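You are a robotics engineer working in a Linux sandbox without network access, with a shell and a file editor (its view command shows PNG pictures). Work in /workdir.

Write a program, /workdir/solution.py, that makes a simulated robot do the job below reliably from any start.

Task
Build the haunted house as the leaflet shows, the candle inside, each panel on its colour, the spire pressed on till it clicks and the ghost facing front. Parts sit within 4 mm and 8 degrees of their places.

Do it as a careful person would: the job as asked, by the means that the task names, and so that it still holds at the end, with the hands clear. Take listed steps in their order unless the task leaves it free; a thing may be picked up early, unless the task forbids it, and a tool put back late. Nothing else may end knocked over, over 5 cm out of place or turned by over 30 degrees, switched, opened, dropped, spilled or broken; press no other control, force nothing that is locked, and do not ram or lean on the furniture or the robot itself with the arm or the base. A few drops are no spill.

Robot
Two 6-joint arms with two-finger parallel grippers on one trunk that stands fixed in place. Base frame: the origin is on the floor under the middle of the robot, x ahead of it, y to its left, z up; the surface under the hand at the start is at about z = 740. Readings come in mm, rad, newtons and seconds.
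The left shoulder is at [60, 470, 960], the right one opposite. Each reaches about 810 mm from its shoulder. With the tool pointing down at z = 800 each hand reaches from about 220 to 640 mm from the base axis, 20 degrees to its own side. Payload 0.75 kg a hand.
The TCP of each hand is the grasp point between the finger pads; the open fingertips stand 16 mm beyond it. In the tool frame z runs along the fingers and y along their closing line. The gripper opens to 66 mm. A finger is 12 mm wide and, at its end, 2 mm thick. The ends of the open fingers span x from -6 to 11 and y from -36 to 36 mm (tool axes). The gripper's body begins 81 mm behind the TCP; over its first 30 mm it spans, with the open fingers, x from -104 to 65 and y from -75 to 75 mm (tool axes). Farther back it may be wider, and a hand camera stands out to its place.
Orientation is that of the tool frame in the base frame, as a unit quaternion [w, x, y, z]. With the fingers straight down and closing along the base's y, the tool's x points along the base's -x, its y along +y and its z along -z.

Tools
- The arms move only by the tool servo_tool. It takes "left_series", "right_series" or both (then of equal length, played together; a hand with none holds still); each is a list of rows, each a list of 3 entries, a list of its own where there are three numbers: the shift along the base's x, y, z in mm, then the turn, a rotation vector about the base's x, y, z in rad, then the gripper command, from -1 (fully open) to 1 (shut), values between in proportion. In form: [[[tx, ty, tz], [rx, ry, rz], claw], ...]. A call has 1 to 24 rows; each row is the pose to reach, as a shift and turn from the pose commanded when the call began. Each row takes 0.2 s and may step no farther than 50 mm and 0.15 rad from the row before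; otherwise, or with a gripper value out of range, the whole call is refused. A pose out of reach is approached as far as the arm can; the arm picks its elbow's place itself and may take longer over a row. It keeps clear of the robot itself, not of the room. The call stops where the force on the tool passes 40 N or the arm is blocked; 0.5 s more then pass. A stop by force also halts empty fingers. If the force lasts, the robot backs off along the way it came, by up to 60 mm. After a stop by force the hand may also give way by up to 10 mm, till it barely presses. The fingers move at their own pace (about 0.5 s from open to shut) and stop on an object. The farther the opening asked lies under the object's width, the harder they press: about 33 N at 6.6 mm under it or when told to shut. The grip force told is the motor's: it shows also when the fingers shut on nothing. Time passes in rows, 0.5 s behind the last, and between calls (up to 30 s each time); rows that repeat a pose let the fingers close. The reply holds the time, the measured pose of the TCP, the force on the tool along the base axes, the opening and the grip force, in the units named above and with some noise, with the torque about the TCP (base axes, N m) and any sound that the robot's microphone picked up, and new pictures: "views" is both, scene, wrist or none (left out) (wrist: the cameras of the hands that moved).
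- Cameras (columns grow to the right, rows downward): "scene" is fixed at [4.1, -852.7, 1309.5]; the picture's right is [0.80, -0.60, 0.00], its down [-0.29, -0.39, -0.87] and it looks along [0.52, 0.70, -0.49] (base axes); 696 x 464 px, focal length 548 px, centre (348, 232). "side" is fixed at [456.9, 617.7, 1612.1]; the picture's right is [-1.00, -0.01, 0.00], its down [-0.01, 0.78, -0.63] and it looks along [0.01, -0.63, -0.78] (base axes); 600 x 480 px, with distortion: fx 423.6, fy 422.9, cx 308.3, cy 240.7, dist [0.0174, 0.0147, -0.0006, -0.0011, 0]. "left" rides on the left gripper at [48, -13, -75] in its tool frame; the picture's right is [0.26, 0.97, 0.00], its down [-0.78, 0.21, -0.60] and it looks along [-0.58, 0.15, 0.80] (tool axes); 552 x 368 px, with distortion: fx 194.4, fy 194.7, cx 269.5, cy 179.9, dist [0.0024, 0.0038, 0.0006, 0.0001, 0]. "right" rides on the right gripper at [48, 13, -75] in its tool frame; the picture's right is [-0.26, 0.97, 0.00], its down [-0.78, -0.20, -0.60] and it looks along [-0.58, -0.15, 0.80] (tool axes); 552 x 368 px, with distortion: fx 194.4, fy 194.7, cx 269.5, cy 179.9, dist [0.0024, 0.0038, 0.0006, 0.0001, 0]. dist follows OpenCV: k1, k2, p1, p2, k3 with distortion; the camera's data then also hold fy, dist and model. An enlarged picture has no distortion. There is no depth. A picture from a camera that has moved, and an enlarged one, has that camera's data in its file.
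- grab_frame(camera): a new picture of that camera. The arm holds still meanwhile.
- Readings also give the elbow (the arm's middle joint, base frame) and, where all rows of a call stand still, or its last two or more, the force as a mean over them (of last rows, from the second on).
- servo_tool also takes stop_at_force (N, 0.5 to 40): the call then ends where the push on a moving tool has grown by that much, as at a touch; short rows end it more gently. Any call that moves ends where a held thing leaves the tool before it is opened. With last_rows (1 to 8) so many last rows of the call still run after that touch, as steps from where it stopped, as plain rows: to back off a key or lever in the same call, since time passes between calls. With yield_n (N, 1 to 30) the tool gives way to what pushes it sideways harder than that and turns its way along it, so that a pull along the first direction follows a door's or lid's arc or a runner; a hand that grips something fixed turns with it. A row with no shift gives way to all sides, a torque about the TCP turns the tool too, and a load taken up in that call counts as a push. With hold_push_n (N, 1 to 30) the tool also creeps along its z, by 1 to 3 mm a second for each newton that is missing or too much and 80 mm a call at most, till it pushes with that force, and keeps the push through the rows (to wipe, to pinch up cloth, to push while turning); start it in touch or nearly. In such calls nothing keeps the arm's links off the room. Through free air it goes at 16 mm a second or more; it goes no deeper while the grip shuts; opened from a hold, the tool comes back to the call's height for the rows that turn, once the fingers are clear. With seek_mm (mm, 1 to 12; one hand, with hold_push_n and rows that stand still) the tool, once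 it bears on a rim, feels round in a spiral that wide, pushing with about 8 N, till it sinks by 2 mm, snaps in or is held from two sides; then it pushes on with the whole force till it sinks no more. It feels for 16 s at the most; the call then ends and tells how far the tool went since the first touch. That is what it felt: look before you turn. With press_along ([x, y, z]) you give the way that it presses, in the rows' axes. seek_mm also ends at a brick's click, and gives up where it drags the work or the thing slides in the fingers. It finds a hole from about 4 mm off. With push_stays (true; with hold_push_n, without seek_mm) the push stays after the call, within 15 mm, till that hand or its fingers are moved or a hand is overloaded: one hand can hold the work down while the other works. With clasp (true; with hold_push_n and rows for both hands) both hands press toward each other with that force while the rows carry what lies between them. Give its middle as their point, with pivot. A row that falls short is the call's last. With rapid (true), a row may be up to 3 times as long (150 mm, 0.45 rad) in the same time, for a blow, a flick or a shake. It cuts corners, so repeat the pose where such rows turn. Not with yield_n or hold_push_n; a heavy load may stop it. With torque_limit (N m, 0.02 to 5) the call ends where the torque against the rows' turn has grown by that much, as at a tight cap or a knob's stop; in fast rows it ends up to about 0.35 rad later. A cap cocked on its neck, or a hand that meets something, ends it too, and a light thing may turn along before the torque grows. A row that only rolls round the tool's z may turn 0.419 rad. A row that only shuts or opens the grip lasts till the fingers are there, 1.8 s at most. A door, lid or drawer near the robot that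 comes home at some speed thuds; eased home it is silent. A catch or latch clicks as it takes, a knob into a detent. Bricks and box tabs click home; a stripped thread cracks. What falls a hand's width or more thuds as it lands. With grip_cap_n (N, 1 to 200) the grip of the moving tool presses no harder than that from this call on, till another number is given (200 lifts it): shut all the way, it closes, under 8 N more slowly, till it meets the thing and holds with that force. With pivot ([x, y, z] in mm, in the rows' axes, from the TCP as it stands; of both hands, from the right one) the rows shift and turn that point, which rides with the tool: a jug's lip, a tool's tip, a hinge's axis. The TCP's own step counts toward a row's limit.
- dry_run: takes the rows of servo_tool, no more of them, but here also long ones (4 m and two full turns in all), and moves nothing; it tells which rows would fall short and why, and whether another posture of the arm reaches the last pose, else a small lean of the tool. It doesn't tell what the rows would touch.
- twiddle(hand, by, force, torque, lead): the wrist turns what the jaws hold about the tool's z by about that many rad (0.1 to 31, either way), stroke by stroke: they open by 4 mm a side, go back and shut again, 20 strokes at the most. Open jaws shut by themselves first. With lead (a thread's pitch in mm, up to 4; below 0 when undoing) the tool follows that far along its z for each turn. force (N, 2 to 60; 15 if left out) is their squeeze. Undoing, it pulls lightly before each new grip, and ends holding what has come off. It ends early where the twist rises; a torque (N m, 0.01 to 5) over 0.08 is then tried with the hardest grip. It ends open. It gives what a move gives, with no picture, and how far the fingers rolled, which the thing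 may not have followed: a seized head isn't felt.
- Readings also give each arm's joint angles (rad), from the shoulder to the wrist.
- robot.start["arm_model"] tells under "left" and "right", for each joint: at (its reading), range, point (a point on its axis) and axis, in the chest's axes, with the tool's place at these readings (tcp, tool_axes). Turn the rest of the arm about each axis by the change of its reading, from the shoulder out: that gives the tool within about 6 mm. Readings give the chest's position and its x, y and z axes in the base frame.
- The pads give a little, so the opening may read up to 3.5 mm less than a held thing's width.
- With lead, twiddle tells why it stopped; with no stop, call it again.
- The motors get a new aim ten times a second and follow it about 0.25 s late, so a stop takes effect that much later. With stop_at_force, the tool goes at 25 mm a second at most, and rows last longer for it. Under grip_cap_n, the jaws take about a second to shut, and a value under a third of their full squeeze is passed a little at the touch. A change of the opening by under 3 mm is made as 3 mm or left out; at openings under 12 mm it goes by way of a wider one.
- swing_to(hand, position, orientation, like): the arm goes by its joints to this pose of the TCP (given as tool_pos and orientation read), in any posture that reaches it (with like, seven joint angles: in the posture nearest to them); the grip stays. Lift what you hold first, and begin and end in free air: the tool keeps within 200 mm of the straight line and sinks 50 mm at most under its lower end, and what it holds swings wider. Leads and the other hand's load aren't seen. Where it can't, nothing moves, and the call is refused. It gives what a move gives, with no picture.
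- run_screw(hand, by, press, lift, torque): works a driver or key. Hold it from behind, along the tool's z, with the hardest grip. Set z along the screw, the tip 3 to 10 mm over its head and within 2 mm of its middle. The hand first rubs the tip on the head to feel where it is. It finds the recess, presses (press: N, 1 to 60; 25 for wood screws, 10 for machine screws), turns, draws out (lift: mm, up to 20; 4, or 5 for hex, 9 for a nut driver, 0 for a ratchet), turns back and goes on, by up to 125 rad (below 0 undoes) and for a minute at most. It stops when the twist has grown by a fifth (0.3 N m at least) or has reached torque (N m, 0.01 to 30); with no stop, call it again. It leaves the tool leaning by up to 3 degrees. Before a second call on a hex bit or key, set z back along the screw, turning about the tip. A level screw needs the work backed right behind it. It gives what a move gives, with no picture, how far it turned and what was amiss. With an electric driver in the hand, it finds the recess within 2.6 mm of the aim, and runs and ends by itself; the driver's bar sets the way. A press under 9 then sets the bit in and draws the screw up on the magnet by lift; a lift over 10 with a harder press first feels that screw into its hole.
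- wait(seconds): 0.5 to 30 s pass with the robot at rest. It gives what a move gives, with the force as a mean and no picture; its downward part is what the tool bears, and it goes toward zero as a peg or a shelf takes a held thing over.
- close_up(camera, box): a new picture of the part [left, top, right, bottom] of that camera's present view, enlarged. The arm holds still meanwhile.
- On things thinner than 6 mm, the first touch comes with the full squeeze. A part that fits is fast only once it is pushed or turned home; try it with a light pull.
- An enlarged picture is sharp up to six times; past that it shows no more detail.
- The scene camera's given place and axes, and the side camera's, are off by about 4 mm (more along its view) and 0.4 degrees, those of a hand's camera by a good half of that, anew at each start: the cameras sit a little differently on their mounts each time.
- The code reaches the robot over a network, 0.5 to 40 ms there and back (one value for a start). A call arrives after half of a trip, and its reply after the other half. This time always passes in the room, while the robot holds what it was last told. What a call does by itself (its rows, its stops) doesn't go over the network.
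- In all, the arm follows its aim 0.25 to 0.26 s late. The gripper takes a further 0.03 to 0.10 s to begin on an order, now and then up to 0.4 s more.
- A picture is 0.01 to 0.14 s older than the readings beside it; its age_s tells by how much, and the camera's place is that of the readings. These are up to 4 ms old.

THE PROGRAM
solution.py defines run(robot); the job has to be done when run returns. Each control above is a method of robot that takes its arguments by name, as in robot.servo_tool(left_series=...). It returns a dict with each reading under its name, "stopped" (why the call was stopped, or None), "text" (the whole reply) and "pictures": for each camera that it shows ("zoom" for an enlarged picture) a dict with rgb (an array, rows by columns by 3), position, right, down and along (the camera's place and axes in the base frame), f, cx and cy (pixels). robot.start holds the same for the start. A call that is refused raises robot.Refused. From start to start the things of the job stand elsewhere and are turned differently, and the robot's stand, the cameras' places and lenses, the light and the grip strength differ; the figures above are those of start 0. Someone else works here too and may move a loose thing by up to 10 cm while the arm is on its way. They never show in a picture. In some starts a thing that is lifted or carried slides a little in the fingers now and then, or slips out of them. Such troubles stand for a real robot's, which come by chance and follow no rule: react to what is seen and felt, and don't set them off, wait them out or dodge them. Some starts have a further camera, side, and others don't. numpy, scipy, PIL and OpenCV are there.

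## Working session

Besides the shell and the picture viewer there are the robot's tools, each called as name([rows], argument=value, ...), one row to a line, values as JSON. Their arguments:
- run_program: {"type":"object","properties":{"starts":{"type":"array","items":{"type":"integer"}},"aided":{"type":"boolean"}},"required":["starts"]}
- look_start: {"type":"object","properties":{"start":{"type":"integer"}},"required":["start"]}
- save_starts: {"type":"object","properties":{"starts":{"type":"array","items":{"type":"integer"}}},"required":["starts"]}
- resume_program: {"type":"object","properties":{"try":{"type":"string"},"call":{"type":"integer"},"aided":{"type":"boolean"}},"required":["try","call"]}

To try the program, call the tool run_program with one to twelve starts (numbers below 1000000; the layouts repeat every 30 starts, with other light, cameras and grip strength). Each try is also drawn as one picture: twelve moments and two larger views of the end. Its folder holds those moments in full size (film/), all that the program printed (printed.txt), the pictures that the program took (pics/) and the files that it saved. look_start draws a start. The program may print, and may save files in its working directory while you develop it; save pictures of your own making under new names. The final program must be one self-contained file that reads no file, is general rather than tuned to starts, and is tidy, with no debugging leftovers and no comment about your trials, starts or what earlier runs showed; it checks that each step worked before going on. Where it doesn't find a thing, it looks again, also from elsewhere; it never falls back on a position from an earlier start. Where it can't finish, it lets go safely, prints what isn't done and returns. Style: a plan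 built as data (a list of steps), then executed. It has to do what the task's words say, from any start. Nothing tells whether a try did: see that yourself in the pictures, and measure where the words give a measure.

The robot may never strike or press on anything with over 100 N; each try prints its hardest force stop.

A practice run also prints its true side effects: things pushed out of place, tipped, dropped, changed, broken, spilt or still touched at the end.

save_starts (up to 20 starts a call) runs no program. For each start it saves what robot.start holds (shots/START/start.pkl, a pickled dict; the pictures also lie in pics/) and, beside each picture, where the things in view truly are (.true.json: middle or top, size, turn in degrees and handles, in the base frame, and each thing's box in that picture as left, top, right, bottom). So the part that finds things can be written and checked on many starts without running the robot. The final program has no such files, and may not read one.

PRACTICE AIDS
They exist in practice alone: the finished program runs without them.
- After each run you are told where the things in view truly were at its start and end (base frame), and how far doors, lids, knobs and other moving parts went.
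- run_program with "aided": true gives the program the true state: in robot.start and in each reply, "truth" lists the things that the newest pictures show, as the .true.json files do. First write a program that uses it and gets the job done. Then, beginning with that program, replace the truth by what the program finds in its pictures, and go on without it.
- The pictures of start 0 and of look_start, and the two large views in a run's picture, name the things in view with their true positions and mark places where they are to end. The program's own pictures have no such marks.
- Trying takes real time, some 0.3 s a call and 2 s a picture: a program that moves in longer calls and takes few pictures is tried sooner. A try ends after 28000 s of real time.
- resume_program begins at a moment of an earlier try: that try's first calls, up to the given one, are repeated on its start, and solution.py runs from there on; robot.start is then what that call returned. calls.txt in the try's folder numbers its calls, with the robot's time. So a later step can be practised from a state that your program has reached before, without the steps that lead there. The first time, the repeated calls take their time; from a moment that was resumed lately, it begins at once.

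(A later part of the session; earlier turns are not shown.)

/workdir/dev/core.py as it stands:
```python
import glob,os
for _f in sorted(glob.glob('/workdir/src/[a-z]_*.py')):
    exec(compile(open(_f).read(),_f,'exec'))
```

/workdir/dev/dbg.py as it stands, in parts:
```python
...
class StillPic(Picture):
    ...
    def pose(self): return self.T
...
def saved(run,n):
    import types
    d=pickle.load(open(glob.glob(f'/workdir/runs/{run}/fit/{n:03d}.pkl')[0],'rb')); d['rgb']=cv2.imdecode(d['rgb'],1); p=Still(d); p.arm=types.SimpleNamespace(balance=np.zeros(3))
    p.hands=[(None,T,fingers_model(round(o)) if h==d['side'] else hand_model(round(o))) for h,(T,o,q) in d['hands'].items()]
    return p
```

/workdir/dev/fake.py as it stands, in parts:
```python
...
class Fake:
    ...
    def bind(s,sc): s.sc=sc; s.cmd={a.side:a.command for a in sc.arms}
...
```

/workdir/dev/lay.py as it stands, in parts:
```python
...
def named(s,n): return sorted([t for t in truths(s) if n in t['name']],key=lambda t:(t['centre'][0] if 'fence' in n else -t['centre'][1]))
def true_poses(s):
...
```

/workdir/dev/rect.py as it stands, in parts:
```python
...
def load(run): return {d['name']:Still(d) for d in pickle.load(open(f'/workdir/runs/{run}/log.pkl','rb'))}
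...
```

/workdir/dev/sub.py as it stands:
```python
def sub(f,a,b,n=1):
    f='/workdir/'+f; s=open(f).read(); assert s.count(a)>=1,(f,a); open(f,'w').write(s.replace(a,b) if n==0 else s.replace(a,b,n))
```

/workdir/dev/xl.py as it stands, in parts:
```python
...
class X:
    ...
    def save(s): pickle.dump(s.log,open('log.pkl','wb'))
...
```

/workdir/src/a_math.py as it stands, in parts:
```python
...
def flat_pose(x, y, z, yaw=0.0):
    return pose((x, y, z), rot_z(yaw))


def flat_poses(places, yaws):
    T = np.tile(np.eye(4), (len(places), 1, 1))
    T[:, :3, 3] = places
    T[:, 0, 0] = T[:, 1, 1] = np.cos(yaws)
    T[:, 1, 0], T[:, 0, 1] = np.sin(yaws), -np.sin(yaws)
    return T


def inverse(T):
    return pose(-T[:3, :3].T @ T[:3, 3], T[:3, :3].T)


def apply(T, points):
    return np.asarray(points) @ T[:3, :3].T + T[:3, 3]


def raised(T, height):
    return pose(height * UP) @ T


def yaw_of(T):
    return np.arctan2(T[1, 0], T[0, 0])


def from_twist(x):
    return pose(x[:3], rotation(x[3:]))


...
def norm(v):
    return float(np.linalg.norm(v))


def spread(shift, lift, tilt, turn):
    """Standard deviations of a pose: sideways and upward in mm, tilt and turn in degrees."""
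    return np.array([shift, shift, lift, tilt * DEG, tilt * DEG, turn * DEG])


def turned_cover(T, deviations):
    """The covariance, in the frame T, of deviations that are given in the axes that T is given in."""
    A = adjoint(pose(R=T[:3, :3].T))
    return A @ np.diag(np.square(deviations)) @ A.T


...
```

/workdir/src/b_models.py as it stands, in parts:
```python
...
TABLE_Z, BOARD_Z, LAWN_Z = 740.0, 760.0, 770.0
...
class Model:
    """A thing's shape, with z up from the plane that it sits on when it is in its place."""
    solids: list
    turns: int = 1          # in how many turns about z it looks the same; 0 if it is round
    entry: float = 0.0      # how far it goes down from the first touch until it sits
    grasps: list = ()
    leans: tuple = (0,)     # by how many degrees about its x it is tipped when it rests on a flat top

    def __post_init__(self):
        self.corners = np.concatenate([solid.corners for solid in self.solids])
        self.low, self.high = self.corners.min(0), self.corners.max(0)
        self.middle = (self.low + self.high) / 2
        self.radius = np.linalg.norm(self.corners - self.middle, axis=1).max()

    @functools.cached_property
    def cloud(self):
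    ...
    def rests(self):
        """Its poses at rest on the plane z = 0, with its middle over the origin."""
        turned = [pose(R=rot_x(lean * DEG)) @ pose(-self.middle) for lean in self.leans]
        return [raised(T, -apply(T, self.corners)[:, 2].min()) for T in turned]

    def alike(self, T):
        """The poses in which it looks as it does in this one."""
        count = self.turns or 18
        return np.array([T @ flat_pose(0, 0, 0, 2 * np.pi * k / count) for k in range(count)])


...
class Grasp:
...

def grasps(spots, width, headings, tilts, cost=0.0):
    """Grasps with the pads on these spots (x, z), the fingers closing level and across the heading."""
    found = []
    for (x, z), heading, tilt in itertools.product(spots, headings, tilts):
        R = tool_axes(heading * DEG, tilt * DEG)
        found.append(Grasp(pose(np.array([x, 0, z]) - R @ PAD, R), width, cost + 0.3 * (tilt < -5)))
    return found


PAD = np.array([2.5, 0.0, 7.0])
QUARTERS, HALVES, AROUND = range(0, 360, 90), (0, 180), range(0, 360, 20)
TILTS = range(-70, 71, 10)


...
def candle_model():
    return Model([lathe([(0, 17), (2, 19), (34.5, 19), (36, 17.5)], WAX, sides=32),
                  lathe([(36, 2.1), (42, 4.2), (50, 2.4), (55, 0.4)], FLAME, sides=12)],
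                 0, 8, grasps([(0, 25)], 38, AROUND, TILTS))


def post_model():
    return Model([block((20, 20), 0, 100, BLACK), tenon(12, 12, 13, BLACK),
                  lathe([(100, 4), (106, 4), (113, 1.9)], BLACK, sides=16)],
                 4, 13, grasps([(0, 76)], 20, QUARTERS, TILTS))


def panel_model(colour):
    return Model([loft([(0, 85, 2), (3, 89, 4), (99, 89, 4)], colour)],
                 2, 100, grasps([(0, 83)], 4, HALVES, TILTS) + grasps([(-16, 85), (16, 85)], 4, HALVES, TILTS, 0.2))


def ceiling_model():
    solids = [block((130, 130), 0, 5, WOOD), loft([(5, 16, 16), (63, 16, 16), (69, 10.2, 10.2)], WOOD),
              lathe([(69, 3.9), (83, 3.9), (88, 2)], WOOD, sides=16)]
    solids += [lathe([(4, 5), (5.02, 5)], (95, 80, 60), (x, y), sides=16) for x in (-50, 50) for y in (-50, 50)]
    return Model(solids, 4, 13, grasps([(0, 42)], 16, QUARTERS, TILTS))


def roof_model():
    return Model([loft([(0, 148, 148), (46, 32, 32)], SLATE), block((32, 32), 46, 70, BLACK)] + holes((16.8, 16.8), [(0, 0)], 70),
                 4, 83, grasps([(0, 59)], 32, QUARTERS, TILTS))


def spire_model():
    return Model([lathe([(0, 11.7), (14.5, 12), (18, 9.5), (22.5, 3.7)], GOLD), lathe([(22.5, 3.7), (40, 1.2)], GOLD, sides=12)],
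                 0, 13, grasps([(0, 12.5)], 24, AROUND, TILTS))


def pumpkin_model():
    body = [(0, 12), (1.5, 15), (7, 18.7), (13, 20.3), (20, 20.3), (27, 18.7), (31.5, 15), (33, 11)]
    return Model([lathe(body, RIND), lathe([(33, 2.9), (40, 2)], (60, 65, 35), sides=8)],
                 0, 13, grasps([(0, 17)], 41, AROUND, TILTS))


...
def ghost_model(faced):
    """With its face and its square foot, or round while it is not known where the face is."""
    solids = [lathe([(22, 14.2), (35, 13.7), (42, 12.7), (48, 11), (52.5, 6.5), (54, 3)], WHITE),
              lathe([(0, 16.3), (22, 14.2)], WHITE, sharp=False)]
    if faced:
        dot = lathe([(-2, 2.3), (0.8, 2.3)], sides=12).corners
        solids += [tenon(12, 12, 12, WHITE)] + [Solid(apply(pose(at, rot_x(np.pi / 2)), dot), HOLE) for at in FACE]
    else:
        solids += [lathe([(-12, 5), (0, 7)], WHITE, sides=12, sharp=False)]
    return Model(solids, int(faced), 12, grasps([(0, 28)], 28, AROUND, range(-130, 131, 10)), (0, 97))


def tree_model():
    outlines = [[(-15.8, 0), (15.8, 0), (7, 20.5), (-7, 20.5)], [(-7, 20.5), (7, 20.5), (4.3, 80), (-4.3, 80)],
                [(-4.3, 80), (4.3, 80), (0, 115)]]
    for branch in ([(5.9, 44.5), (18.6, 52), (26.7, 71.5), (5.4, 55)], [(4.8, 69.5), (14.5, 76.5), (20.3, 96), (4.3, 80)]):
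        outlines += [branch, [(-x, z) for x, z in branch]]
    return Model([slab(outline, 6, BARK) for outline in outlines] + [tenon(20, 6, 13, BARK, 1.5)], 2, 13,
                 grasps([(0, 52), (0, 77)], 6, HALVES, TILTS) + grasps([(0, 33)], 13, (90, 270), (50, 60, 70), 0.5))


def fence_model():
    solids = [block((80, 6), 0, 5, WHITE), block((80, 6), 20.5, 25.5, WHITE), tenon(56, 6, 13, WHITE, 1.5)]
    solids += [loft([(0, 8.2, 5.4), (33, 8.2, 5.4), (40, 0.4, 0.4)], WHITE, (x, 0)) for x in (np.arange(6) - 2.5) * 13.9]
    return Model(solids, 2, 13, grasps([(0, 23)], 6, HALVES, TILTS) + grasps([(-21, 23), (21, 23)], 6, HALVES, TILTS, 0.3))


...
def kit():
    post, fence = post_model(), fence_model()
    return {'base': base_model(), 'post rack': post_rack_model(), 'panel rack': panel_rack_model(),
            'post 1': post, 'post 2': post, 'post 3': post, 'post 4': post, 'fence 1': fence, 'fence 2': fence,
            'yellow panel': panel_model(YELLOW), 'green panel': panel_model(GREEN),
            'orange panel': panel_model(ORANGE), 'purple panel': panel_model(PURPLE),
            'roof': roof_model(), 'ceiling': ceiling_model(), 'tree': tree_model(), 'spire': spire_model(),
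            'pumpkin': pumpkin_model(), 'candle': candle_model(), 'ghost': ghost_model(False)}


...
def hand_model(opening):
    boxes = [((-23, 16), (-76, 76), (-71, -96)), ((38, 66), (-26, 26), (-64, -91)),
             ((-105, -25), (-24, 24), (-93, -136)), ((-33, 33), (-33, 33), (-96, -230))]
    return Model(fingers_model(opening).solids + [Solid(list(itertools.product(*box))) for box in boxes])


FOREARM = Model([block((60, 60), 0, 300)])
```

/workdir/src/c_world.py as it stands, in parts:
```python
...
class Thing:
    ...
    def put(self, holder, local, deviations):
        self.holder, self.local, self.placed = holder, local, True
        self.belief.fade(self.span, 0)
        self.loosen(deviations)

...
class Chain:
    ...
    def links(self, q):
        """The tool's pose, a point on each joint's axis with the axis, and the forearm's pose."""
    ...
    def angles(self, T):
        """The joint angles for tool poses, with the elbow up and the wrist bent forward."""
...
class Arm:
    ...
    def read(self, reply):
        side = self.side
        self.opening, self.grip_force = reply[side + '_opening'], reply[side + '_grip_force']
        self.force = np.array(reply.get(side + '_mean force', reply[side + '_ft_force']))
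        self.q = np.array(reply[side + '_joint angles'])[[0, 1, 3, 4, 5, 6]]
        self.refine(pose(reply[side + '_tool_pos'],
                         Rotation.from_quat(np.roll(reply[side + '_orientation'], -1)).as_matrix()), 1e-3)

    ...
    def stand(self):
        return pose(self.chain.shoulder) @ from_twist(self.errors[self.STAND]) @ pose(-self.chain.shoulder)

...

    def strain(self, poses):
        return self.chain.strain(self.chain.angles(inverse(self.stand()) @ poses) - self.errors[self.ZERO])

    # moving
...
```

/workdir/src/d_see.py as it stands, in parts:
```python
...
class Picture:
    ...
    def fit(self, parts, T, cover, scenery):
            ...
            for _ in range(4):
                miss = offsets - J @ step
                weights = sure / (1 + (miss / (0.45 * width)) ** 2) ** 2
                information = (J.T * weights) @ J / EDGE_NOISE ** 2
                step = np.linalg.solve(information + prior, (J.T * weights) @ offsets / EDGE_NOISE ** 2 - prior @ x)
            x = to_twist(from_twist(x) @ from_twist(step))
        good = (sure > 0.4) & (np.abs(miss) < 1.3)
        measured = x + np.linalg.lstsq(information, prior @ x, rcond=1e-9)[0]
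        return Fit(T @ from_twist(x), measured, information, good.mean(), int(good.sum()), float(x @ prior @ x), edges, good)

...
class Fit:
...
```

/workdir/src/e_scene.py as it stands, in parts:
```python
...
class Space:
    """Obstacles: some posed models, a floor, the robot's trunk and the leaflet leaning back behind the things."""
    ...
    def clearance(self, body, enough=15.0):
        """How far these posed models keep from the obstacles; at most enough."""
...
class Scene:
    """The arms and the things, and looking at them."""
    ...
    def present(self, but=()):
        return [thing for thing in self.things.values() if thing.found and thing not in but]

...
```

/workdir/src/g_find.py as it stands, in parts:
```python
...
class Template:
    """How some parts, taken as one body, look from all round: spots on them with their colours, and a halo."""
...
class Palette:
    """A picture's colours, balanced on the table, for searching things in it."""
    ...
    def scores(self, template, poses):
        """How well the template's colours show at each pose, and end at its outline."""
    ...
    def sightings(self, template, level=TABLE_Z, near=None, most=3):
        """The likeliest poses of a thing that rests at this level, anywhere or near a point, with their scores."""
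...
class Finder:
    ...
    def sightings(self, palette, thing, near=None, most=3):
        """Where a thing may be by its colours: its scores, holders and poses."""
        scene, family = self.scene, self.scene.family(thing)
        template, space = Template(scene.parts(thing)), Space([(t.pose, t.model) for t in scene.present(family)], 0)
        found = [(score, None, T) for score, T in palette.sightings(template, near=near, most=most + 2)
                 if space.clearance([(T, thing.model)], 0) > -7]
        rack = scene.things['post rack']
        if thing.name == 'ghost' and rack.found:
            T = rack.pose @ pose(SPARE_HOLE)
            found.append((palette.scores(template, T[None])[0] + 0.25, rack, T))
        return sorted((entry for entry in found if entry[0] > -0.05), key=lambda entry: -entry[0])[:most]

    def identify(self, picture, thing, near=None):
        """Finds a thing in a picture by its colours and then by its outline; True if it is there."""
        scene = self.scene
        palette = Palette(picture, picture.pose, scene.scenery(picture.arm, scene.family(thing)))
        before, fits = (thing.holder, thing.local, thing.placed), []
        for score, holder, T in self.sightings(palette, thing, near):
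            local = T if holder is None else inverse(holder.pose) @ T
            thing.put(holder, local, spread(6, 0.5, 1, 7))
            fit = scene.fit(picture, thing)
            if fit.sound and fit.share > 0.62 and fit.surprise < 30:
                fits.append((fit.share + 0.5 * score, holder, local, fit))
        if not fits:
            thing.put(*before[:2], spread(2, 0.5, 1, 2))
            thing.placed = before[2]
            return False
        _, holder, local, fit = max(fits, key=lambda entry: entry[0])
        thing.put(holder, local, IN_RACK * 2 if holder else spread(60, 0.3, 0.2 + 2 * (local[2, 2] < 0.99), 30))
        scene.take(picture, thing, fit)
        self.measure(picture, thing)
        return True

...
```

View /workdir/v/a.jpg

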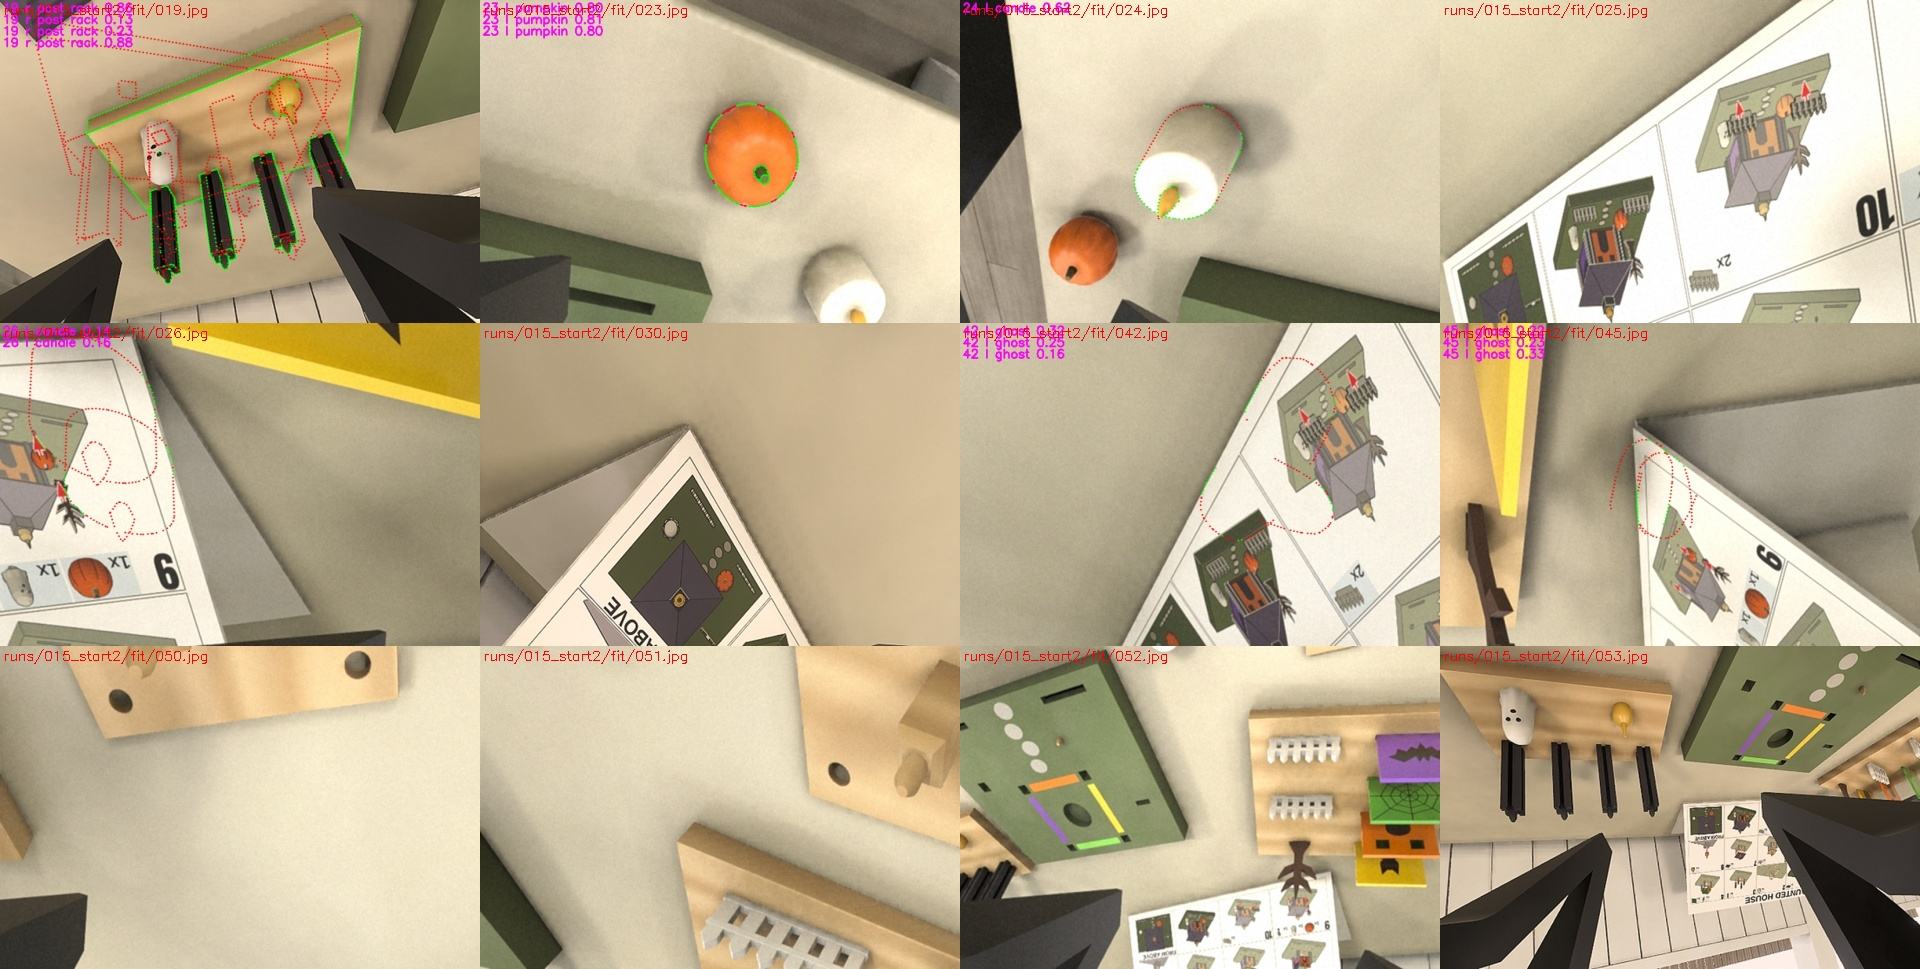

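```bash
cd /workdir && cat > dev/t22.py <<'E'
from dbg import *
from lay import *
import re,sys
K=kit(); rows=[]
for s in range(10):
    run=f'015_start{s}'; log=open(f'/workdir/runs/{run}/log.txt').read()
    fin=pickle.load(open(f'/workdir/runs/{run}/things.pkl','rb'))
    off=fin['base'][0][:3,3]-true_poses(s)['base'][:3,3]
    for name in('candle','ghost'):
        true=np.array(named(s,name)[0]['centre'])+off
        for n in sorted({int(x) for x in re.findall(r'p(\d+) \w '+name,log)}):
            p=saved(run,n); known=[(k,T,K[k]) for k,T in p.d['things'].items() if k!=name]
            p.arm.balance=np.zeros(3); Palette(saved(run,9 if p.d['side']=='left' else 18),saved(run,9 if p.d['side']=='left' else 18).pose,[])
            o=saved(run,9 if p.d['side']=='left' else 18); Palette(o,o.pose,o.hands+known); p.arm.balance=o.arm.balance
            pal=Palette(p,p.pose,p.hands+known); tp=Template([(np.eye(4),K[name])]); sp=Space([(T,m) for _,T,m in known],0)
            F=[(sc,T,0) for sc,T in pal.sightings(tp,most=5) if sp.clearance([(T,K[name])],0)>-7]
            if name=='ghost': T=p.d['things']['post rack']@pose(SPARE_HOLE); F.append((pal.scores(tp,T[None])[0]+.25,T,1))
            for sc,T,inr in sorted([f for f in F if f[0]>-.05],key=lambda f:-f[0])[:3]:
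                f=p.fit([(np.eye(4),K[name])],T,turned_cover(T,spread(6,.8,1,7)),p.hands+known)
                if f.edges is None: continue
                w=np.clip(np.linalg.norm(f.edges.steps,axis=1)/.3,.2,1)
                e=norm((apply(f.pose,K[name].middle)-true)[:2])
                rows.append((s,n,name=='ghost',inr,sc,pal.scores(tp,f.pose[None])[0],f.share,(w*f.good).sum()/w.sum(),f.count,e))
r=np.array(rows); np.save('/tmp/r.npy',r)
print(r[r[:,-1]<6]); b=r[r[:,-1]>=6]; print(len(b)); print(b[np.argsort(-b[:,5]-b[:,6])[:14]]); print(np.percentile(b[:,4],[50,75,90,100]))
E
cd dev && time python t22.py
```

```text
[[  0.    26.     0.     0.     0.4    0.39   0.72   0.77  68.     1.08]
 [  0.    27.     1.     0.     0.49   0.45   0.73   0.8   32.     2.59]
 [  0.    28.     1.     0.     0.48   0.46   0.78   0.85  51.     2.74]
 [  1.    24.     0.     0.     0.02  -0.05   0.71   0.76  87.     4.45]
 [  1.    25.     1.     0.     0.36   0.33   0.87   0.86  34.     2.68]
 [  1.    25.     1.     0.     0.28   0.22   0.38   0.31  21.     1.19]
 [  1.    25.     1.     0.     0.28   0.12   0.38   0.32  21.     3.44]
 [  2.    24.     0.     0.     0.14   0.11   0.6    0.66  73.     0.42]
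 [  2.    41.     0.     0.     0.19   0.16   0.93   0.93  92.     1.25]
 [  2.    49.     1.     1.     0.16  -0.02   0.69   0.7   35.     0.73]
 [  3.    36.     0.     0.     0.28   0.27   0.66   0.72  64.     0.86]
 [  3.    37.     1.     0.     0.66   0.66   0.71   0.82  35.     1.18]
 [  4.    24.     0.     0.     0.21   0.2    0.64   0.68  88.     0.41]
 [  4.    31.     1.     0.     0.32   0.3    0.66   0.76  38.     2.55]
 [  4.    31.     1.     0.     0.3    0.22   0.32   0.35  10.     3.02]
 [  5.    28.     0.     0.     0.03   0.02   0.59   0.65  70.     1.64]
 [  5.    32.     0.     0.     0.04   0.03   0.96   0.95 107.     1.94]
 [  5.    37.     1.     0.     0.51   0.49   0.67   0.75  39.     4.06]
 [  5.    41.     1.     0.     0.5    0.49   0.68   0.76  36.     3.73]
 [  6.    24.     0.     0.     0.23   0.2    0.72   0.78  68.     0.55]
 [  6.    42.     1.     1.     0.23  -0.02   0.65   0.66  39.     1.38]
 [  7.    24.     0.     0.     0.25   0.23   0.69   0.73  82.     2.32]
 [  7.    43.     1.     1.     0.26   0.01   0.81   0.82  35.     2.23]
 [  8.    24.     0.     0.     0.26   0.23   0.71   0.76  87.     0.9 ]
 [  8.    41.     1.     1.     0.13  -0.06   0.9    0.91  44.     2.31]
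 [  9.    26.     0.     0.     0.3    0.27   0.7    0.75  82.     2.02]
 [  9.    27.     1.     0.     0.64   0.57   0.69   0.83  41.     2.33]]
194
[[  3.    37.     1.     0.     0.65   0.62   0.5    0.52  15.    21.04]
 [  9.    27.     1.     0.     0.65   0.54   0.55   0.61  23.    21.11]
 [  9.    27.     1.     0.     0.65   0.53   0.53   0.6   23.    21.32]
 [  5.    41.     1.     0.     0.48   0.48   0.5    0.57  18.    25.56]
 [  0.    27.     1.     0.     0.48   0.39   0.54   0.58  19.    21.91]
 [  0.    27.     1.     0.     0.48   0.35   0.56   0.63  20.    22.49]
 [  5.    37.     1.     0.     0.5    0.33   0.56   0.59  22.    25.75]
 [  0.    28.     1.     0.     0.49   0.37   0.49   0.51  20.    19.7 ]
 [  5.    37.     1.     0.     0.48   0.42   0.33   0.38  20.    18.  ]
 [  0.    28.     1.     0.     0.46   0.4    0.3    0.33  23.    14.86]
 [  2.    60.     1.     0.     0.24   0.31   0.38   0.24  23.   354.41]
 [  4.    31.     1.     0.     0.29   0.23   0.46   0.56  24.    19.6 ]
 [  5.    41.     1.     0.     0.5    0.39   0.29   0.33  17.    20.6 ]
 [  8.    28.     1.     0.     0.33   0.26   0.41   0.43  18.   530.36]]
[0.19 0.29 0.33 0.65]
real	0m35.438s
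user	0m54.251s
sys	0m1.628s
```

```bash
cd /workdir && python - <<'E'
import sys; sys.path.insert(0,'dev')
from sub import sub
sub('src/d_see.py',"""        return Fit(T @ from_twist(x), measured, information, good.mean(), int(good.sum()), float(x @ prior @ x), edges, good)""",
"""        share = np.average(good, weights=np.clip(np.linalg.norm(edges.steps, axis=1), 0.06, 0.3))
        return Fit(T @ from_twist(x), measured, information, share, int(good.sum()), float(x @ prior @ x), edges, good)""")
sub('src/g_find.py',"fit.share > 0.62","fit.share > 0.6")
sub('src/g_find.py',"[0] + 0.25, rack, T)","[0] + 0.4, rack, T)")
# grasps as kinds
sub('src/b_models.py','''def grasps(spots, width, headings, tilts, cost=0.0):
    """Grasps with the pads on these spots (x, z), the fingers closing level and across the heading."""''',
'''def grasps(spots, width, tilts=range(-70, 71, 10), headings=(0,), cost=0.0):
    """Grasps with the pads on these spots (x, z), the fingers closing level and across the heading."""''')
sub('src/b_models.py','''PAD = np.array([2.5, 0.0, 7.0])
QUARTERS, HALVES, AROUND = range(0, 360, 90), (0, 180), range(0, 360, 20)
TILTS = range(-70, 71, 10)
''','''PAD = np.array([2.5, 0.0, 7.0])
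''')
sub('src/b_models.py',"grasps([(0, 25)], 38, AROUND, TILTS))","grasps([(0, 25)], 38), stands=True)")
sub('src/b_models.py',"grasps([(0, 76)], 20, QUARTERS, TILTS))","grasps([(0, 76)], 20) + grasps([(0, 45)], 20, (-70, -60, 60, 70), cost=0.5), (0, 90))")
sub('src/b_models.py',"grasps([(0, 83)], 4, HALVES, TILTS) + grasps([(-16, 85), (16, 85)], 4, HALVES, TILTS, 0.2))","grasps([(0, 83)], 4) + grasps([(-16, 85), (16, 85)], 4, cost=0.2))")
sub('src/b_models.py',"grasps([(0, 42)], 16, QUARTERS, TILTS))","grasps([(0, 42)], 16), stands=True)")
sub('src/b_models.py',"grasps([(0, 59)], 32, QUARTERS, TILTS))","grasps([(0, 59)], 32), stands=True)")
sub('src/b_models.py',"grasps([(0, 12.5)], 24, AROUND, TILTS))","grasps([(0, 12.5)], 24), stands=True)")
sub('src/b_models.py',"grasps([(0, 17)], 41, AROUND, TILTS))","grasps([(0, 17)], 41), stands=True)")
sub('src/b_models.py',"""    return Model(solids, int(faced), 12, grasps([(0, 28)], 28, AROUND, range(-130, 131, 10)), (0, 97))""",
"""    headings = range(0, 360, 20) if faced else (0,)
    return Model(solids, int(faced), 12, grasps([(0, 32)], 28, range(-120, 121, 15), headings)
                 + grasps([(0, 11)], 31, (-90, 60, 75, 90, 105), headings, 0.5), (0, 97))""")
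sub('src/b_models.py',"grasps([(0, 52), (0, 77)], 6, HALVES, TILTS) + grasps([(0, 33)], 13, (90, 270), (50, 60, 70), 0.5))","grasps([(0, 52), (0, 77)], 6) + grasps([(0, 33)], 13, (50, 60, 70), (90,), 0.5))")
sub('src/b_models.py',"grasps([(0, 23)], 6, HALVES, TILTS) + grasps([(-21, 23), (21, 23)], 6, HALVES, TILTS, 0.3))","grasps([(0, 23)], 6) + grasps([(-21, 23), (21, 23)], 6, cost=0.3))")
sub('src/b_models.py',"""    grasps: list = ()
    leans: tuple = (0,)     # by how many degrees about its x it is tipped when it rests on a flat top
""","""    grasps: list = ()       # more of them follow from its turns
    leans: tuple = (0,)     # by how many degrees about its x it is tipped when it rests on a flat top
    stands: bool = False    # whether it stands firmly on a flat top
""")
E
cat dev/t15.py | cut -c1-220 | head -40
```

```text
from dbg import *
from lay import *
X,Y,W,N,FREE=pickle.load(open('W.pkl','rb'))
def box(T,x,y): return apply(T,np.array([[x[i],y[j],0] for i,j in((0,0),(1,0),(1,1),(0,1))]))[:,:2]
def obst(s):
    o=[];p=named(s,'post');c=np.mean([t['centre'] for t in p],0);o.append(box(flat_pose(*c,p[0]['yaw']*DEG),(-115,115),(-95,25)))
    f=named(s,'fence')[0];T=flat_pose(*f['centre'],f['yaw']*DEG)@pose([-62,72,0]);o.append(box(T,(-124,124),(-95,95)))
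    for n in('roof','ceiling'):
        t=named(s,n)[0];h=t['size'][0]/2;o.append(box(flat_pose(*t['centre'],t['yaw']*DEG),(-h,h),(-h,h)))
    return o
def clear(y,obs):
    c=box(flat_pose(0,0,0,y*DEG),(-140,140),(-110,110));C=np.stack([X,Y],-1)[:,:,None]+c;out=1e9
    for o in obs:
        g=-1e9
        for n in[unit(c[1]-c[0]),unit(c[2]-c[1]),unit(o[1]-o[0]),unit(o[2]-o[1])]:
            g=np.maximum(g,np.maximum((C@n).min(-1)-(o@n).max(),(o@n).min()-(C@n).max(-1)))
        out=np.minimum(out,g)
    return out
if __name__=='__main__':
  for y in range(-180,180,10):
    w=W[y][0]; m=np.where(X>=380,w.max(0),99); k=np.unravel_index(np.minimum(w,9).sum(0).argmin() if m.min()>50 else m.argmin(),m.shape)
    print(y,X[k],Y[k],'%.1f'%m[k],'area<2:',(m<2).sum(),[f'{n}{v:.1f}' for n,v in zip(N,w[:,k[0],k[1]]) if v>1.5])
  for s in range(30):
    b=named(s,'base')[0];x0,y0=b['centre'][:2];o=f"{s:2d} {x0:4.0f} {y0:4.0f} {b['yaw']:5.0f} ";obs=obst(s)
    for lim,mode in((28,0),(60,0),(180,0),(28,1)):
        best=(99,)
        for y,w in W.items():
            dy=(y-b['yaw']+180)%360-180
            if abs(dy)<=lim:
                c=(w[0] if mode==0 else w.min(0)).max(0)
                d=np.where((clear(y,obs)>8)&(X>=370),c+np.hypot(X-x0,Y-y0)/300+abs(dy)/150,999);k=np.unravel_index(d.argmin(),d.shape)
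                best=min(best,(d[k],c[k],X[k],Y[k],dy))
        o+='| '+('%3.1f (%3.0f,%4.0f) %4.0f'%best[1:] if best[0]<99 else '      none         ')
    print(o)
```

```bash
cd /workdir && python - <<'E'
import sys; sys.path.insert(0,'dev')
from sub import sub
sub('src/c_world.py','''    def strain(self, poses):
        return self.chain.strain(self.chain.angles(inverse(self.stand()) @ poses) - self.errors[self.ZERO])
''','''    def postures(self, poses):
        """Roughly the readings for many tool poses."""
        return self.chain.angles(inverse(self.stand()) @ poses) - self.errors[self.ZERO]

    def strain(self, poses):
        return self.chain.strain(self.postures(poses))

    def body_at(self, T, opening):
        forearm = self.chain.links(self.chain.angles(T))[3]
        return [(T, hand_model(round(opening))), (forearm, FOREARM)]
''')
sub('src/b_models.py',"grasps([(0, 42)], 16), stands=True)","grasps([(0, 42)], 16))")
sub('src/b_models.py',"grasps([(0, 59)], 32), stands=True)","grasps([(0, 59)], 32))")
sub('src/b_models.py',"whether it stands firmly on a flat top","whether it can be set down on the lawn")
E
cat > src/h_route.py <<'E'


# ---------------------------------------------------------------- routes

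STANDOFF, GAPE, LIFT, HOVER = 40.0, 14.0, 30.0, 22.0
RELAY_COST = 3.0
LAWN_SPOTS = [(105, 80), (105, 25), (55, -58), (0, -72), (-105, -35), (-108, 85)]
AIR_SPOTS = [(330, 0, 1030), (330, 0, 1110), (430, 0, 1110)]


@dataclass
class Hold:
    """One arm's share in carrying a thing: its grasp, and the thing's poses where it takes it and lets go."""
    arm: Arm
    grasp: Grasp
    start: np.ndarray
    end: np.ndarray


@functools.lru_cache(None)
def fitting_grasps(model):
    """The grasps at which the open hand keeps clear of the thing itself."""
    aloft = pose((500, 0, 1200))
    space = Space([(aloft, model)])
    return [grasp for grasp in model.grasps
            if space.clearance([(aloft @ grasp.pose, hand_model(round(grasp.width + GAPE)))], 3) > 2.5]


def crowding(room):
    return ((12 - room) / 6) ** 2 if room > 2.5 else np.inf


def effort(arm, stages):
    """The worst strain among tool poses that follow one another; inf where the wrist would flip between them."""
    q = arm.postures(stages)
    return np.where(np.abs(q - q[0]).max((0, -1)) < 1.2, arm.chain.strain(q).max(0), np.inf)


class Station:
    """Poses of a thing at one place, and what it costs to hold it there, by arm, pose and grasp."""

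    def __init__(self, arms, grasps, poses, rise, space):
        self.arms, self.grasps, self.poses, self.rise, self.space = arms, grasps, poses, rise, space
        tools = poses[:, None] @ np.array([grasp.pose for grasp in grasps])
        self.stages = np.array([tools, tools @ pose((0, 0, -STANDOFF)), raised(tools, rise)])
        self.strain = np.array([effort(arm, self.stages) for arm in arms])
        self.checked = {}

    def body(self, a, k, n, stage=0):
        return self.arms[a].body_at(self.stages[stage, k, n], self.grasps[n].width + GAPE)

    def crowding(self, *option):
        if option not in self.checked:
            room = 12.0
            for stage in range(3):
                room = self.space.clearance(self.body(*option, stage), room) if room > 2.5 else room
            self.checked[option] = crowding(room)
        return self.checked[option]

    def cheapest(self):
        """For each arm and grasp the least cost, and the number of the pose that gives it."""
        costs, numbers = np.full(self.strain.shape[::2], np.inf), np.zeros(self.strain.shape[::2], int)
        for a, n in np.ndindex(costs.shape):
            for k in np.argsort(self.strain[a, :, n]):
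                if self.strain[a, k, n] >= costs[a, n]:
                    break
                cost = self.strain[a, k, n] + self.crowding(a, k, n)
                if cost < costs[a, n]:
                    costs[a, n], numbers[a, n] = cost, k
        return costs, numbers

    def options(self, further, limit, most=40):
        """The cheapest ways (arm, pose, grasp) to hold it here, with the further costs of each arm and grasp."""
        costs = self.strain + further[:, None]
        found = []
        for a, plane in enumerate(costs):
            for k, n in zip(*np.unravel_index(np.argsort(plane, axis=None)[:most], plane.shape)):
                if plane[k, n] < limit:
                    found.append((plane[k, n], (a, k, n)))
        return found

    def change_over(self, taking, giving, limit):
        """The cheapest way to let go and to take hold anew here; in the air both hands hold on at once."""
        pairs = [(c + d, first, second) for c, first in self.options(taking, limit) for d, second in self.options(giving, limit)
                 if c + d < limit] if self.rise else self.facing_pairs(taking, giving, limit)
        best = (limit, None, None)
        for cost, first, second in sorted(pairs)[:300]:
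            if cost >= best[0]:
                break
            cost += self.crowding(*first) + self.crowding(*second)
            if cost < best[0] and not self.rise:
                cost += crowding(Space(self.body(*first)).clearance(self.body(*second), 15) - 3)
            if cost < best[0]:
                best = (cost, first, second)
        return best

    def facing_pairs(self, taking, giving, limit):
        tools, seconds = self.stages[0], self.options(giving, limit)
        return [(c + d, first, second) for c, first in self.options(taking, limit) for d, second in seconds
                if c + d < limit and first[0] != second[0] and tools[first[1:]][:3, 2] @ tools[second[1:]][:3, 2] < 0.3
                and norm(apply(tools[first[1:]], PAD) - apply(tools[second[1:]], PAD)) > 19]


class Router:
    """Chooses arms and grasps that take a thing to its place: directly, or by way of the lawn or the other hand."""

    def __init__(self, scene):
        self.scene = scene

    def lawn_spots(self, thing):
        base = self.scene.things['base']
        space = self.scene.space(but=[base, thing])
        spots = [base.pose @ pose((x, y, 0)) for x, y in LAWN_SPOTS]
        return [T for T in spots if space.clearance([(T, thing.model)], 10) >= 10]

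    def relays(self, thing, grasps, space):
        model, arms = thing.model, self.scene.arms
        if model.stands:
            return [Station(arms, grasps, model.alike(T), LIFT, space) for T in self.lawn_spots(thing)]
        yaws = np.arange(0, 360 / model.turns, 15) * DEG if model.turns else [0]
        return [Station(arms, grasps, model.alike(flat_pose(*spot, yaw) @ pose(-model.middle)), 0, space)
                for spot in AIR_SPOTS for yaw in yaws]

    def route(self, thing, seats, shunned=()):
        """The holds that take a thing to one of these poses, and their cost. It shuns some arms' grasps at the start."""
        arms, model = self.scene.arms, thing.model
        space, grasps = self.scene.space(but=[thing]), list(fitting_grasps(model))
        if thing.holder in arms:
            grasps.append(Grasp(inverse(thing.local), thing.holder.opening + 2, 0))
            starts, taking = [thing.pose], np.full((2, len(grasps)), np.inf)
            taking[arms.index(thing.holder), -1], first = 0, np.zeros(taking.shape, int)
        else:
            starts = model.alike(thing.pose)
            taking, first = Station(arms, grasps, starts, LIFT, space).cheapest()
            for hold in shunned:
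                taking[arms.index(hold.arm)] += [2 * (grasp is hold.grasp) for grasp in grasps]
        ends = np.concatenate([model.alike(seat) for seat in seats])
        giving, last = Station(arms, grasps, ends, model.entry + HOVER, space).cheapest()
        own = np.array([grasp.cost for grasp in grasps])
        a, n = np.unravel_index((taking + giving + own).argmin(), taking.shape)
        cost = (taking + giving + own)[a, n]
        holds = [Hold(arms[a], grasps[n], starts[first[a, n]], ends[last[a, n]])]
        taking, giving = taking + own + RELAY_COST, giving + own
        if cost > taking.min() + giving.min():
            stations = self.relays(thing, grasps, space)
            for station in sorted(stations, key=lambda s: (s.strain + taking[:, None]).min() + (s.strain + giving[:, None]).min()):
                cost, one, two = station.change_over(taking, giving, cost)
                if one:
                    (a, j, m), (b, k, n) = one, two
                    holds = [Hold(arms[a], grasps[m], starts[first[a, m]], station.poses[j]),
                             Hold(arms[b], grasps[n], station.poses[k], ends[last[b, n]])]
        return holds, cost
E
cat > dev/off.py <<'E'
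from fake import *
from lay import *
SEATS=[('candle',(0,40,-8),0),('post 1',(-50,-10,0),0),('post 2',(50,-10,0),0),('post 3',(-50,90,0),0),('post 4',(50,90,0),0),
 ('yellow panel',(-50,40,0),90),('green panel',(0,90,0),0),('orange panel',(0,-10,0),0),('purple panel',(50,40,0),90),('ceiling',(0,40,100),0),('roof',(0,40,105),0),('spire',(0,40,175),0),
 ('pumpkin',(-50,-56,0),0),('ghost',(106,-25.6,0),0),('tree',(-108,40,0),0),('fence 1',(-85,-95,0),0),('fence 2',(85,-95,0),0)]
def world(s):
    rb=Fake(s); sc=Scene(rb); rb.bind(sc); P=true_poses(s)
    f=f'/workdir/runs/015_start{s}/things.pkl'
    if os.path.exists(f):
        d=pickle.load(open(f,'rb')); P['pumpkin']=flat_pose(*d['pumpkin'][0][:2,3],740)
    elif s==20: P['pumpkin']=pose((231,-252,740))
    if 'ghost' not in P:
        g=named(s,'ghost')[0]; P['ghost']=flat_pose(*g['centre'][:2],740,g['yaw']*DEG)@sc.things['ghost'].model.rests[1]
    sc.things['ghost'].model=ghost_model(True)
    for n,T in P.items():
        t=sc.things[n]
        if t.holder is None: t.put(None,T,spread(.3,.3,.3,.3))
    corners=np.concatenate([apply(t.pose,t.model.corners) for t in sc.present()])
    sc.floor,sc.front,sc.back=TABLE_Z,corners[:,0].min(),corners[:,0].max()+10
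    return rb,sc
def rehearse(sc,verbose=False):
    ro=Router(sc); base=sc.things['base']; out=[]
    for n,p,y in SEATS:
        t=sc.things[n]; seat=flat_pose(*p,y*DEG)
        if t.found:
            t0=time.time(); H,c=ro.route(t,[base.pose@seat]); out.append((n,c,''.join(h.arm.side[0] for h in H),time.time()-t0))
        t.put(base,seat,spread(.3,.3,.3,.3))
    return out
def show(out): return ' '.join('%s:%s%.1f'%(n[:2]+n[-1],a,c) for n,c,a,t in out)+' t=%.0f'%sum(o[3] for o in out)
if __name__=='__main__':
    import sys
    for s in map(int,sys.argv[1:]):
        rb,sc=world(s); print(s,show(rehearse(sc)))
E
cd dev && python - <<'E'
from off import *
for n,m in list(kit().items())[3:]+[('g',ghost_model(True))]: print(n,len(m.grasps),len(fitting_grasps(m)),end='; ')
E
python off.py 0 1 2
```

```text
post 1 19 19; post 2 19 19; post 3 19 19; post 4 19 19; fence 1 45 45; fence 2 45 45; yellow panel 45 45; green panel 45 45; orange panel 45 45; purple panel 45 45; roof 15 15; ceiling 15 15; tree 33 30; spire 15 15; pumpkin 15 15; candle 15 15; ghost 22 22; g 396 396; 0 cae:l1.3 po1:r0.0 po2:r0.0 po3:r0.8 po4:r1.7 yel:l3.0 grl:l0.4 orl:l1.7 pul:linf ceg:l0.3 rof:r0.4 spe:linf pun:r3.0 ght:r0.7 tre:l0.4 fe1:l0.6 fe2:lr8.1 t=6
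1 cae:l1.4 po1:r0.1 po2:r0.0 po3:r0.0 po4:r0.0 yel:linf grl:l0.4 orl:l3.1 pul:l0.7 ceg:l0.4 rof:r0.2 spe:linf pun:r2.9 ght:linf tre:linf fe1:lr4.4 fe2:l0.6 t=6
2 cae:l1.6 po1:r0.2 po2:r0.0 po3:r1.1 po4:r0.2 yel:l3.1 grl:linf orl:l1.7 pul:lr9.2 ceg:l0.5 rof:r0.5 spe:linf pun:l2.6 ght:r0.1 tre:l0.7 fe1:l0.4 fe2:lr4.6 t=8
```

```bash
cd /workdir && python - <<'E'
import sys; sys.path.insert(0,'dev')
from sub import sub
sub('src/b_models.py',"grasps([(0, 12.5)], 24)","grasps([(0, 15.5)], 24)")
E
cd dev && cat > t23.py <<'E'
from off import *
import sys
def demands(sc):
    "per step: pick costs (2,n), place tools in base frame, crowd, kind"
    base=sc.things['base']; B=base.pose; out=[]; built=[(np.eye(4),base.model)]; gone=[base]
    for n,p,y in SEATS:
        t=sc.things[n]; seat=flat_pose(*p,y*DEG); gs=fitting_grasps(t.model); gone.append(t); own=np.array([g.cost for g in gs])
        if t.found:
            taking=Station(sc.arms,gs,t.model.alike(t.pose),LIFT,sc.space(but=gone)).cheapest()[0]+own
            A=pose((500,0,900)); sp=Space([(A@T,m) for T,m in built]); st=Station(sc.arms,gs,t.model.alike(A@seat),t.model.entry+HOVER,sp)
            cr=np.array([[crowding(min(sp.clearance([(st.stages[i,k,j],hand_model(round(g.width+GAPE)))],12) for i in (0,2))) for j,g in enumerate(gs)] for k in range(len(st.poses))])
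            k,j=np.nonzero(cr<2.5)
            out.append((n,taking[:,j],taking.min(),inverse(A)@st.stages[:,k,j],cr[k,j],own[j]))
        built.append((seat,t.model))
    return out
def costs(sc,D,Bs):
    out=[]
    for n,tk,best,stages,cr,own in D:
        pl=np.array([effort(a,Bs[None,:,None]@stages[[0,2]][:,None]) for a in sc.arms])+cr
        out.append(np.minimum((pl+tk[:,None]).min((0,2)),best+(pl+own).min((0,2))+(8 if 'panel' in n or n in('roof','ceiling') else 3.5)))
    return np.array(out)
if __name__=='__main__':
  for s in map(int,sys.argv[1:]):
    rb,sc=world(s); base=sc.things['base']; B=base.pose; t0=time.time(); D=demands(sc); t1=time.time()
    sp=Space([(t.pose,t.model) for t in sc.present() if t.name in('post rack','panel rack','roof','ceiling')],0)
    hull=Model(base.model.solids[:1])
    C=[(x,y,a) for x in np.arange(-160,41,20) for y in np.arange(-120,161,20) for a in (0,-10,10,-20,20,-30,30) if B[0,3]+x>365 and np.hypot(x,y)<170]
    C=[c for c in C if c==(0,0,0) or sp.clearance([(flat_pose(B[0,3]+c[0],B[1,3]+c[1],770,yaw_of(B)+c[2]*DEG),hull)],8)>=8]
    C=np.array(C); Bs=flat_poses(B[:3,3]+C*[1,1,0],yaw_of(B)+C[:,2]*DEG)
    c=np.concatenate([costs(sc,D,Bs[k:k+50]) for k in range(0,len(Bs),50)],1); fl=np.array([d[2] for d in D]); ok=np.isfinite(fl)
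    tot=(np.minimum(c[ok],20)**1.5).sum(0)+np.hypot(C[:,0],C[:,1])/30+np.abs(C[:,2])/3
    o=f'{s:2d} {B[0,3]:.0f} {B[1,3]:.0f} {yaw_of(B)/DEG:4.0f} '+','.join('%s%.1f'%(d[0][:3],d[2]) for d in D if d[2]>3.5)
    for m in ((C==0).all(1),C[:,2]==0,np.abs(C[:,2])<=10,np.abs(C[:,2])<=30):
        k=np.where(m,tot,1e9).argmin(); o+=' | (%d,%d,%d) %.0f '%(*C[k],tot[k])+','.join('%s%.1f'%(d[0][:3],v) for d,v in zip(D,c[:,k]) if v>5.5 and np.isfinite(d[2]))
    print(o,flush=True)
E
(python t23.py $(seq 0 2 29) > /tmp/a.txt & python t23.py $(seq 1 2 29) > /tmp/b.txt; wait); sort -n /tmp/a.txt /tmp/b.txt
```

```text
 0 445 -40  -25  | (0,0,0) 61 pur9.2 | (-60,40,0) 33  | (-60,20,10) 31  | (-60,20,10) 31 
 1 413 -73   88 yelinf,ghoinf,treinf | (0,0,0) 25  | (-40,40,0) 21  | (-40,40,0) 21  | (-40,40,0) 21 
 2 447 -37  -91  | (0,0,0) 94 gre11.7,pur8.4 | (-80,80,0) 20  | (-80,80,0) 20  | (-80,80,0) 20 
 3 474 -57  -70  | (0,0,0) 173 yel10.0,greinf,pur8.3 | (-100,40,0) 51 pur8.3 | (-100,40,0) 51 pur8.3 | (-100,80,-30) 34 
 4 459 -9   84 ghoinf | (0,0,0) 55 pum7.1 | (-80,20,0) 31  | (-80,20,0) 31  | (-80,20,0) 31 
 5 529 35 -104  | (0,0,0) 399 pos5.6,greinf,orainf,purinf,treinf | (-160,20,0) 22  | (-160,20,0) 22  | (-160,20,0) 22 
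 6 486 -90  -78  | (0,0,0) 196 yel9.5,greinf,ora8.4,pur8.3 | (-120,40,0) 52 pur8.1 | (-120,40,0) 52 pur8.1 | (-120,40,0) 52 pur8.1
 7 423 6   81  | (0,0,0) 50  | (-40,20,0) 47  | (-40,20,0) 47  | (-40,20,0) 47 
 8 401 -45   -2  | (0,0,0) 40  | (-20,20,0) 34  | (-20,20,-10) 28  | (-20,20,-10) 28 
 9 430 -14  176  | (0,0,0) 250 yel8.3,gre8.1,pum5.6,treinf,feninf | (-60,-20,0) 64 gre8.1,pum5.6 | (-60,20,-10) 49 pum5.6 | (-60,20,-10) 49 pum5.6
10 503 -66  174 yelinf,treinf | (0,0,0) 200 gre8.1,ora9.6,pur8.1,cei8.1,feninf | (-120,80,0) 22  | (-120,100,-10) 21  | (-120,100,-10) 21 
11 498 -22   14  | (0,0,0) 237 ora9.1,ghoinf,feninf | (-120,20,0) 47 fen6.0 | (-120,40,-10) 38 fen5.8 | (-120,0,-20) 30 
12 515 15  -87  | (0,0,0) 268 posinf,greinf,pur12.8 | (-140,40,0) 22  | (-140,40,0) 22  | (-140,40,0) 22 
13 493 27  -91  | (0,0,0) 181 pos7.3,greinf,pur12.1 | (-120,0,0) 20  | (-120,20,-10) 19  | (-120,20,-10) 19 
14 433 92 -170  | (0,0,0) 110 treinf | (-60,20,0) 13  | (-60,20,0) 13  | (-60,20,0) 13 
15 472 -2   86  | (0,0,0) 47  | (-100,20,0) 32  | (-100,20,0) 32  | (-100,20,0) 32 
16 506 -20 -102  | (0,0,0) 271 posinf,greinf,ora9.4,pur9.9 | (-140,80,0) 16  | (-140,80,0) 16  | (-140,80,0) 16 
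17 464 -4 -153  | (0,0,0) 164 gre8.3,ora8.7,treinf | (-80,0,0) 135 gre8.1,treinf | (-80,0,0) 135 gre8.1,treinf | (-80,40,30) 53 gre8.3
18 472 84  -97  | (0,0,0) 123 greinf | (-100,-40,0) 18  | (-100,-40,0) 18  | (-100,-40,0) 18 
19 426 -73   -3  | (0,0,0) 60 ora8.1 | (-60,40,0) 29  | (-60,60,-10) 24  | (-60,60,-10) 24 
20 419 -81  176  | (0,0,0) 198 yel8.1,gre8.1,ora8.1,pum5.8,feninf | (-40,-40,0) 146 yel8.1,gre8.1,ora8.1,pur8.1,pum5.8,fen8.0 | (-40,0,10) 113 yel8.1,gre8.1,ora8.1,pum5.7 | (-40,0,10) 113 yel8.1,gre8.1,ora8.1,pum5.7
21 503 -8 -111  | (0,0,0) 268 greinf,ora9.5,pur11.2,treinf | (-120,60,0) 19  | (-120,60,0) 19  | (-120,60,0) 19 
22 497 52  104  | (0,0,0) 148 yel9.4,feninf | (-120,0,0) 35  | (-120,60,10) 32  | (-120,60,10) 32 
23 433 100  -18  | (0,0,0) 115 feninf | (-60,-100,0) 24  | (-60,-100,0) 24  | (-60,-100,0) 24 
24 445 2   -1  | (0,0,0) 49 fen7.8 | (-60,0,0) 31  | (-60,-20,-10) 25  | (-60,-20,-10) 25 
25 424 2 -159  | (0,0,0) 129 gre8.2,treinf | (-40,-100,0) 108 yel8.1,gre8.1,ora8.1 | (-40,-80,-10) 103 yel8.1,gre8.1,ora8.1 | (-40,40,30) 46 gre8.3
26 504 -2    2 yelinf,ghoinf,treinf | (0,0,0) 242 ora10.7,purinf,feninf | (-120,0,0) 28  | (-120,-20,-10) 26  | (-120,-20,-10) 26 
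27 492 88   -6  | (0,0,0) 241 roo8.1,ghoinf,feninf | (-120,-20,0) 44 fen6.2 | (-120,-40,-10) 36  | (-120,-40,-10) 36 
28 501 -8  -70  | (0,0,0) 162 yel5.6,greinf,pur9.7 | (-120,80,0) 26  | (-120,80,0) 26  | (-120,60,-20) 22 
29 512 -25  101 ghoinf | (0,0,0) 225 yel8.3,orainf,feninf | (-140,60,0) 28  | (-140,60,0) 28  | (-140,60,0) 28 
```

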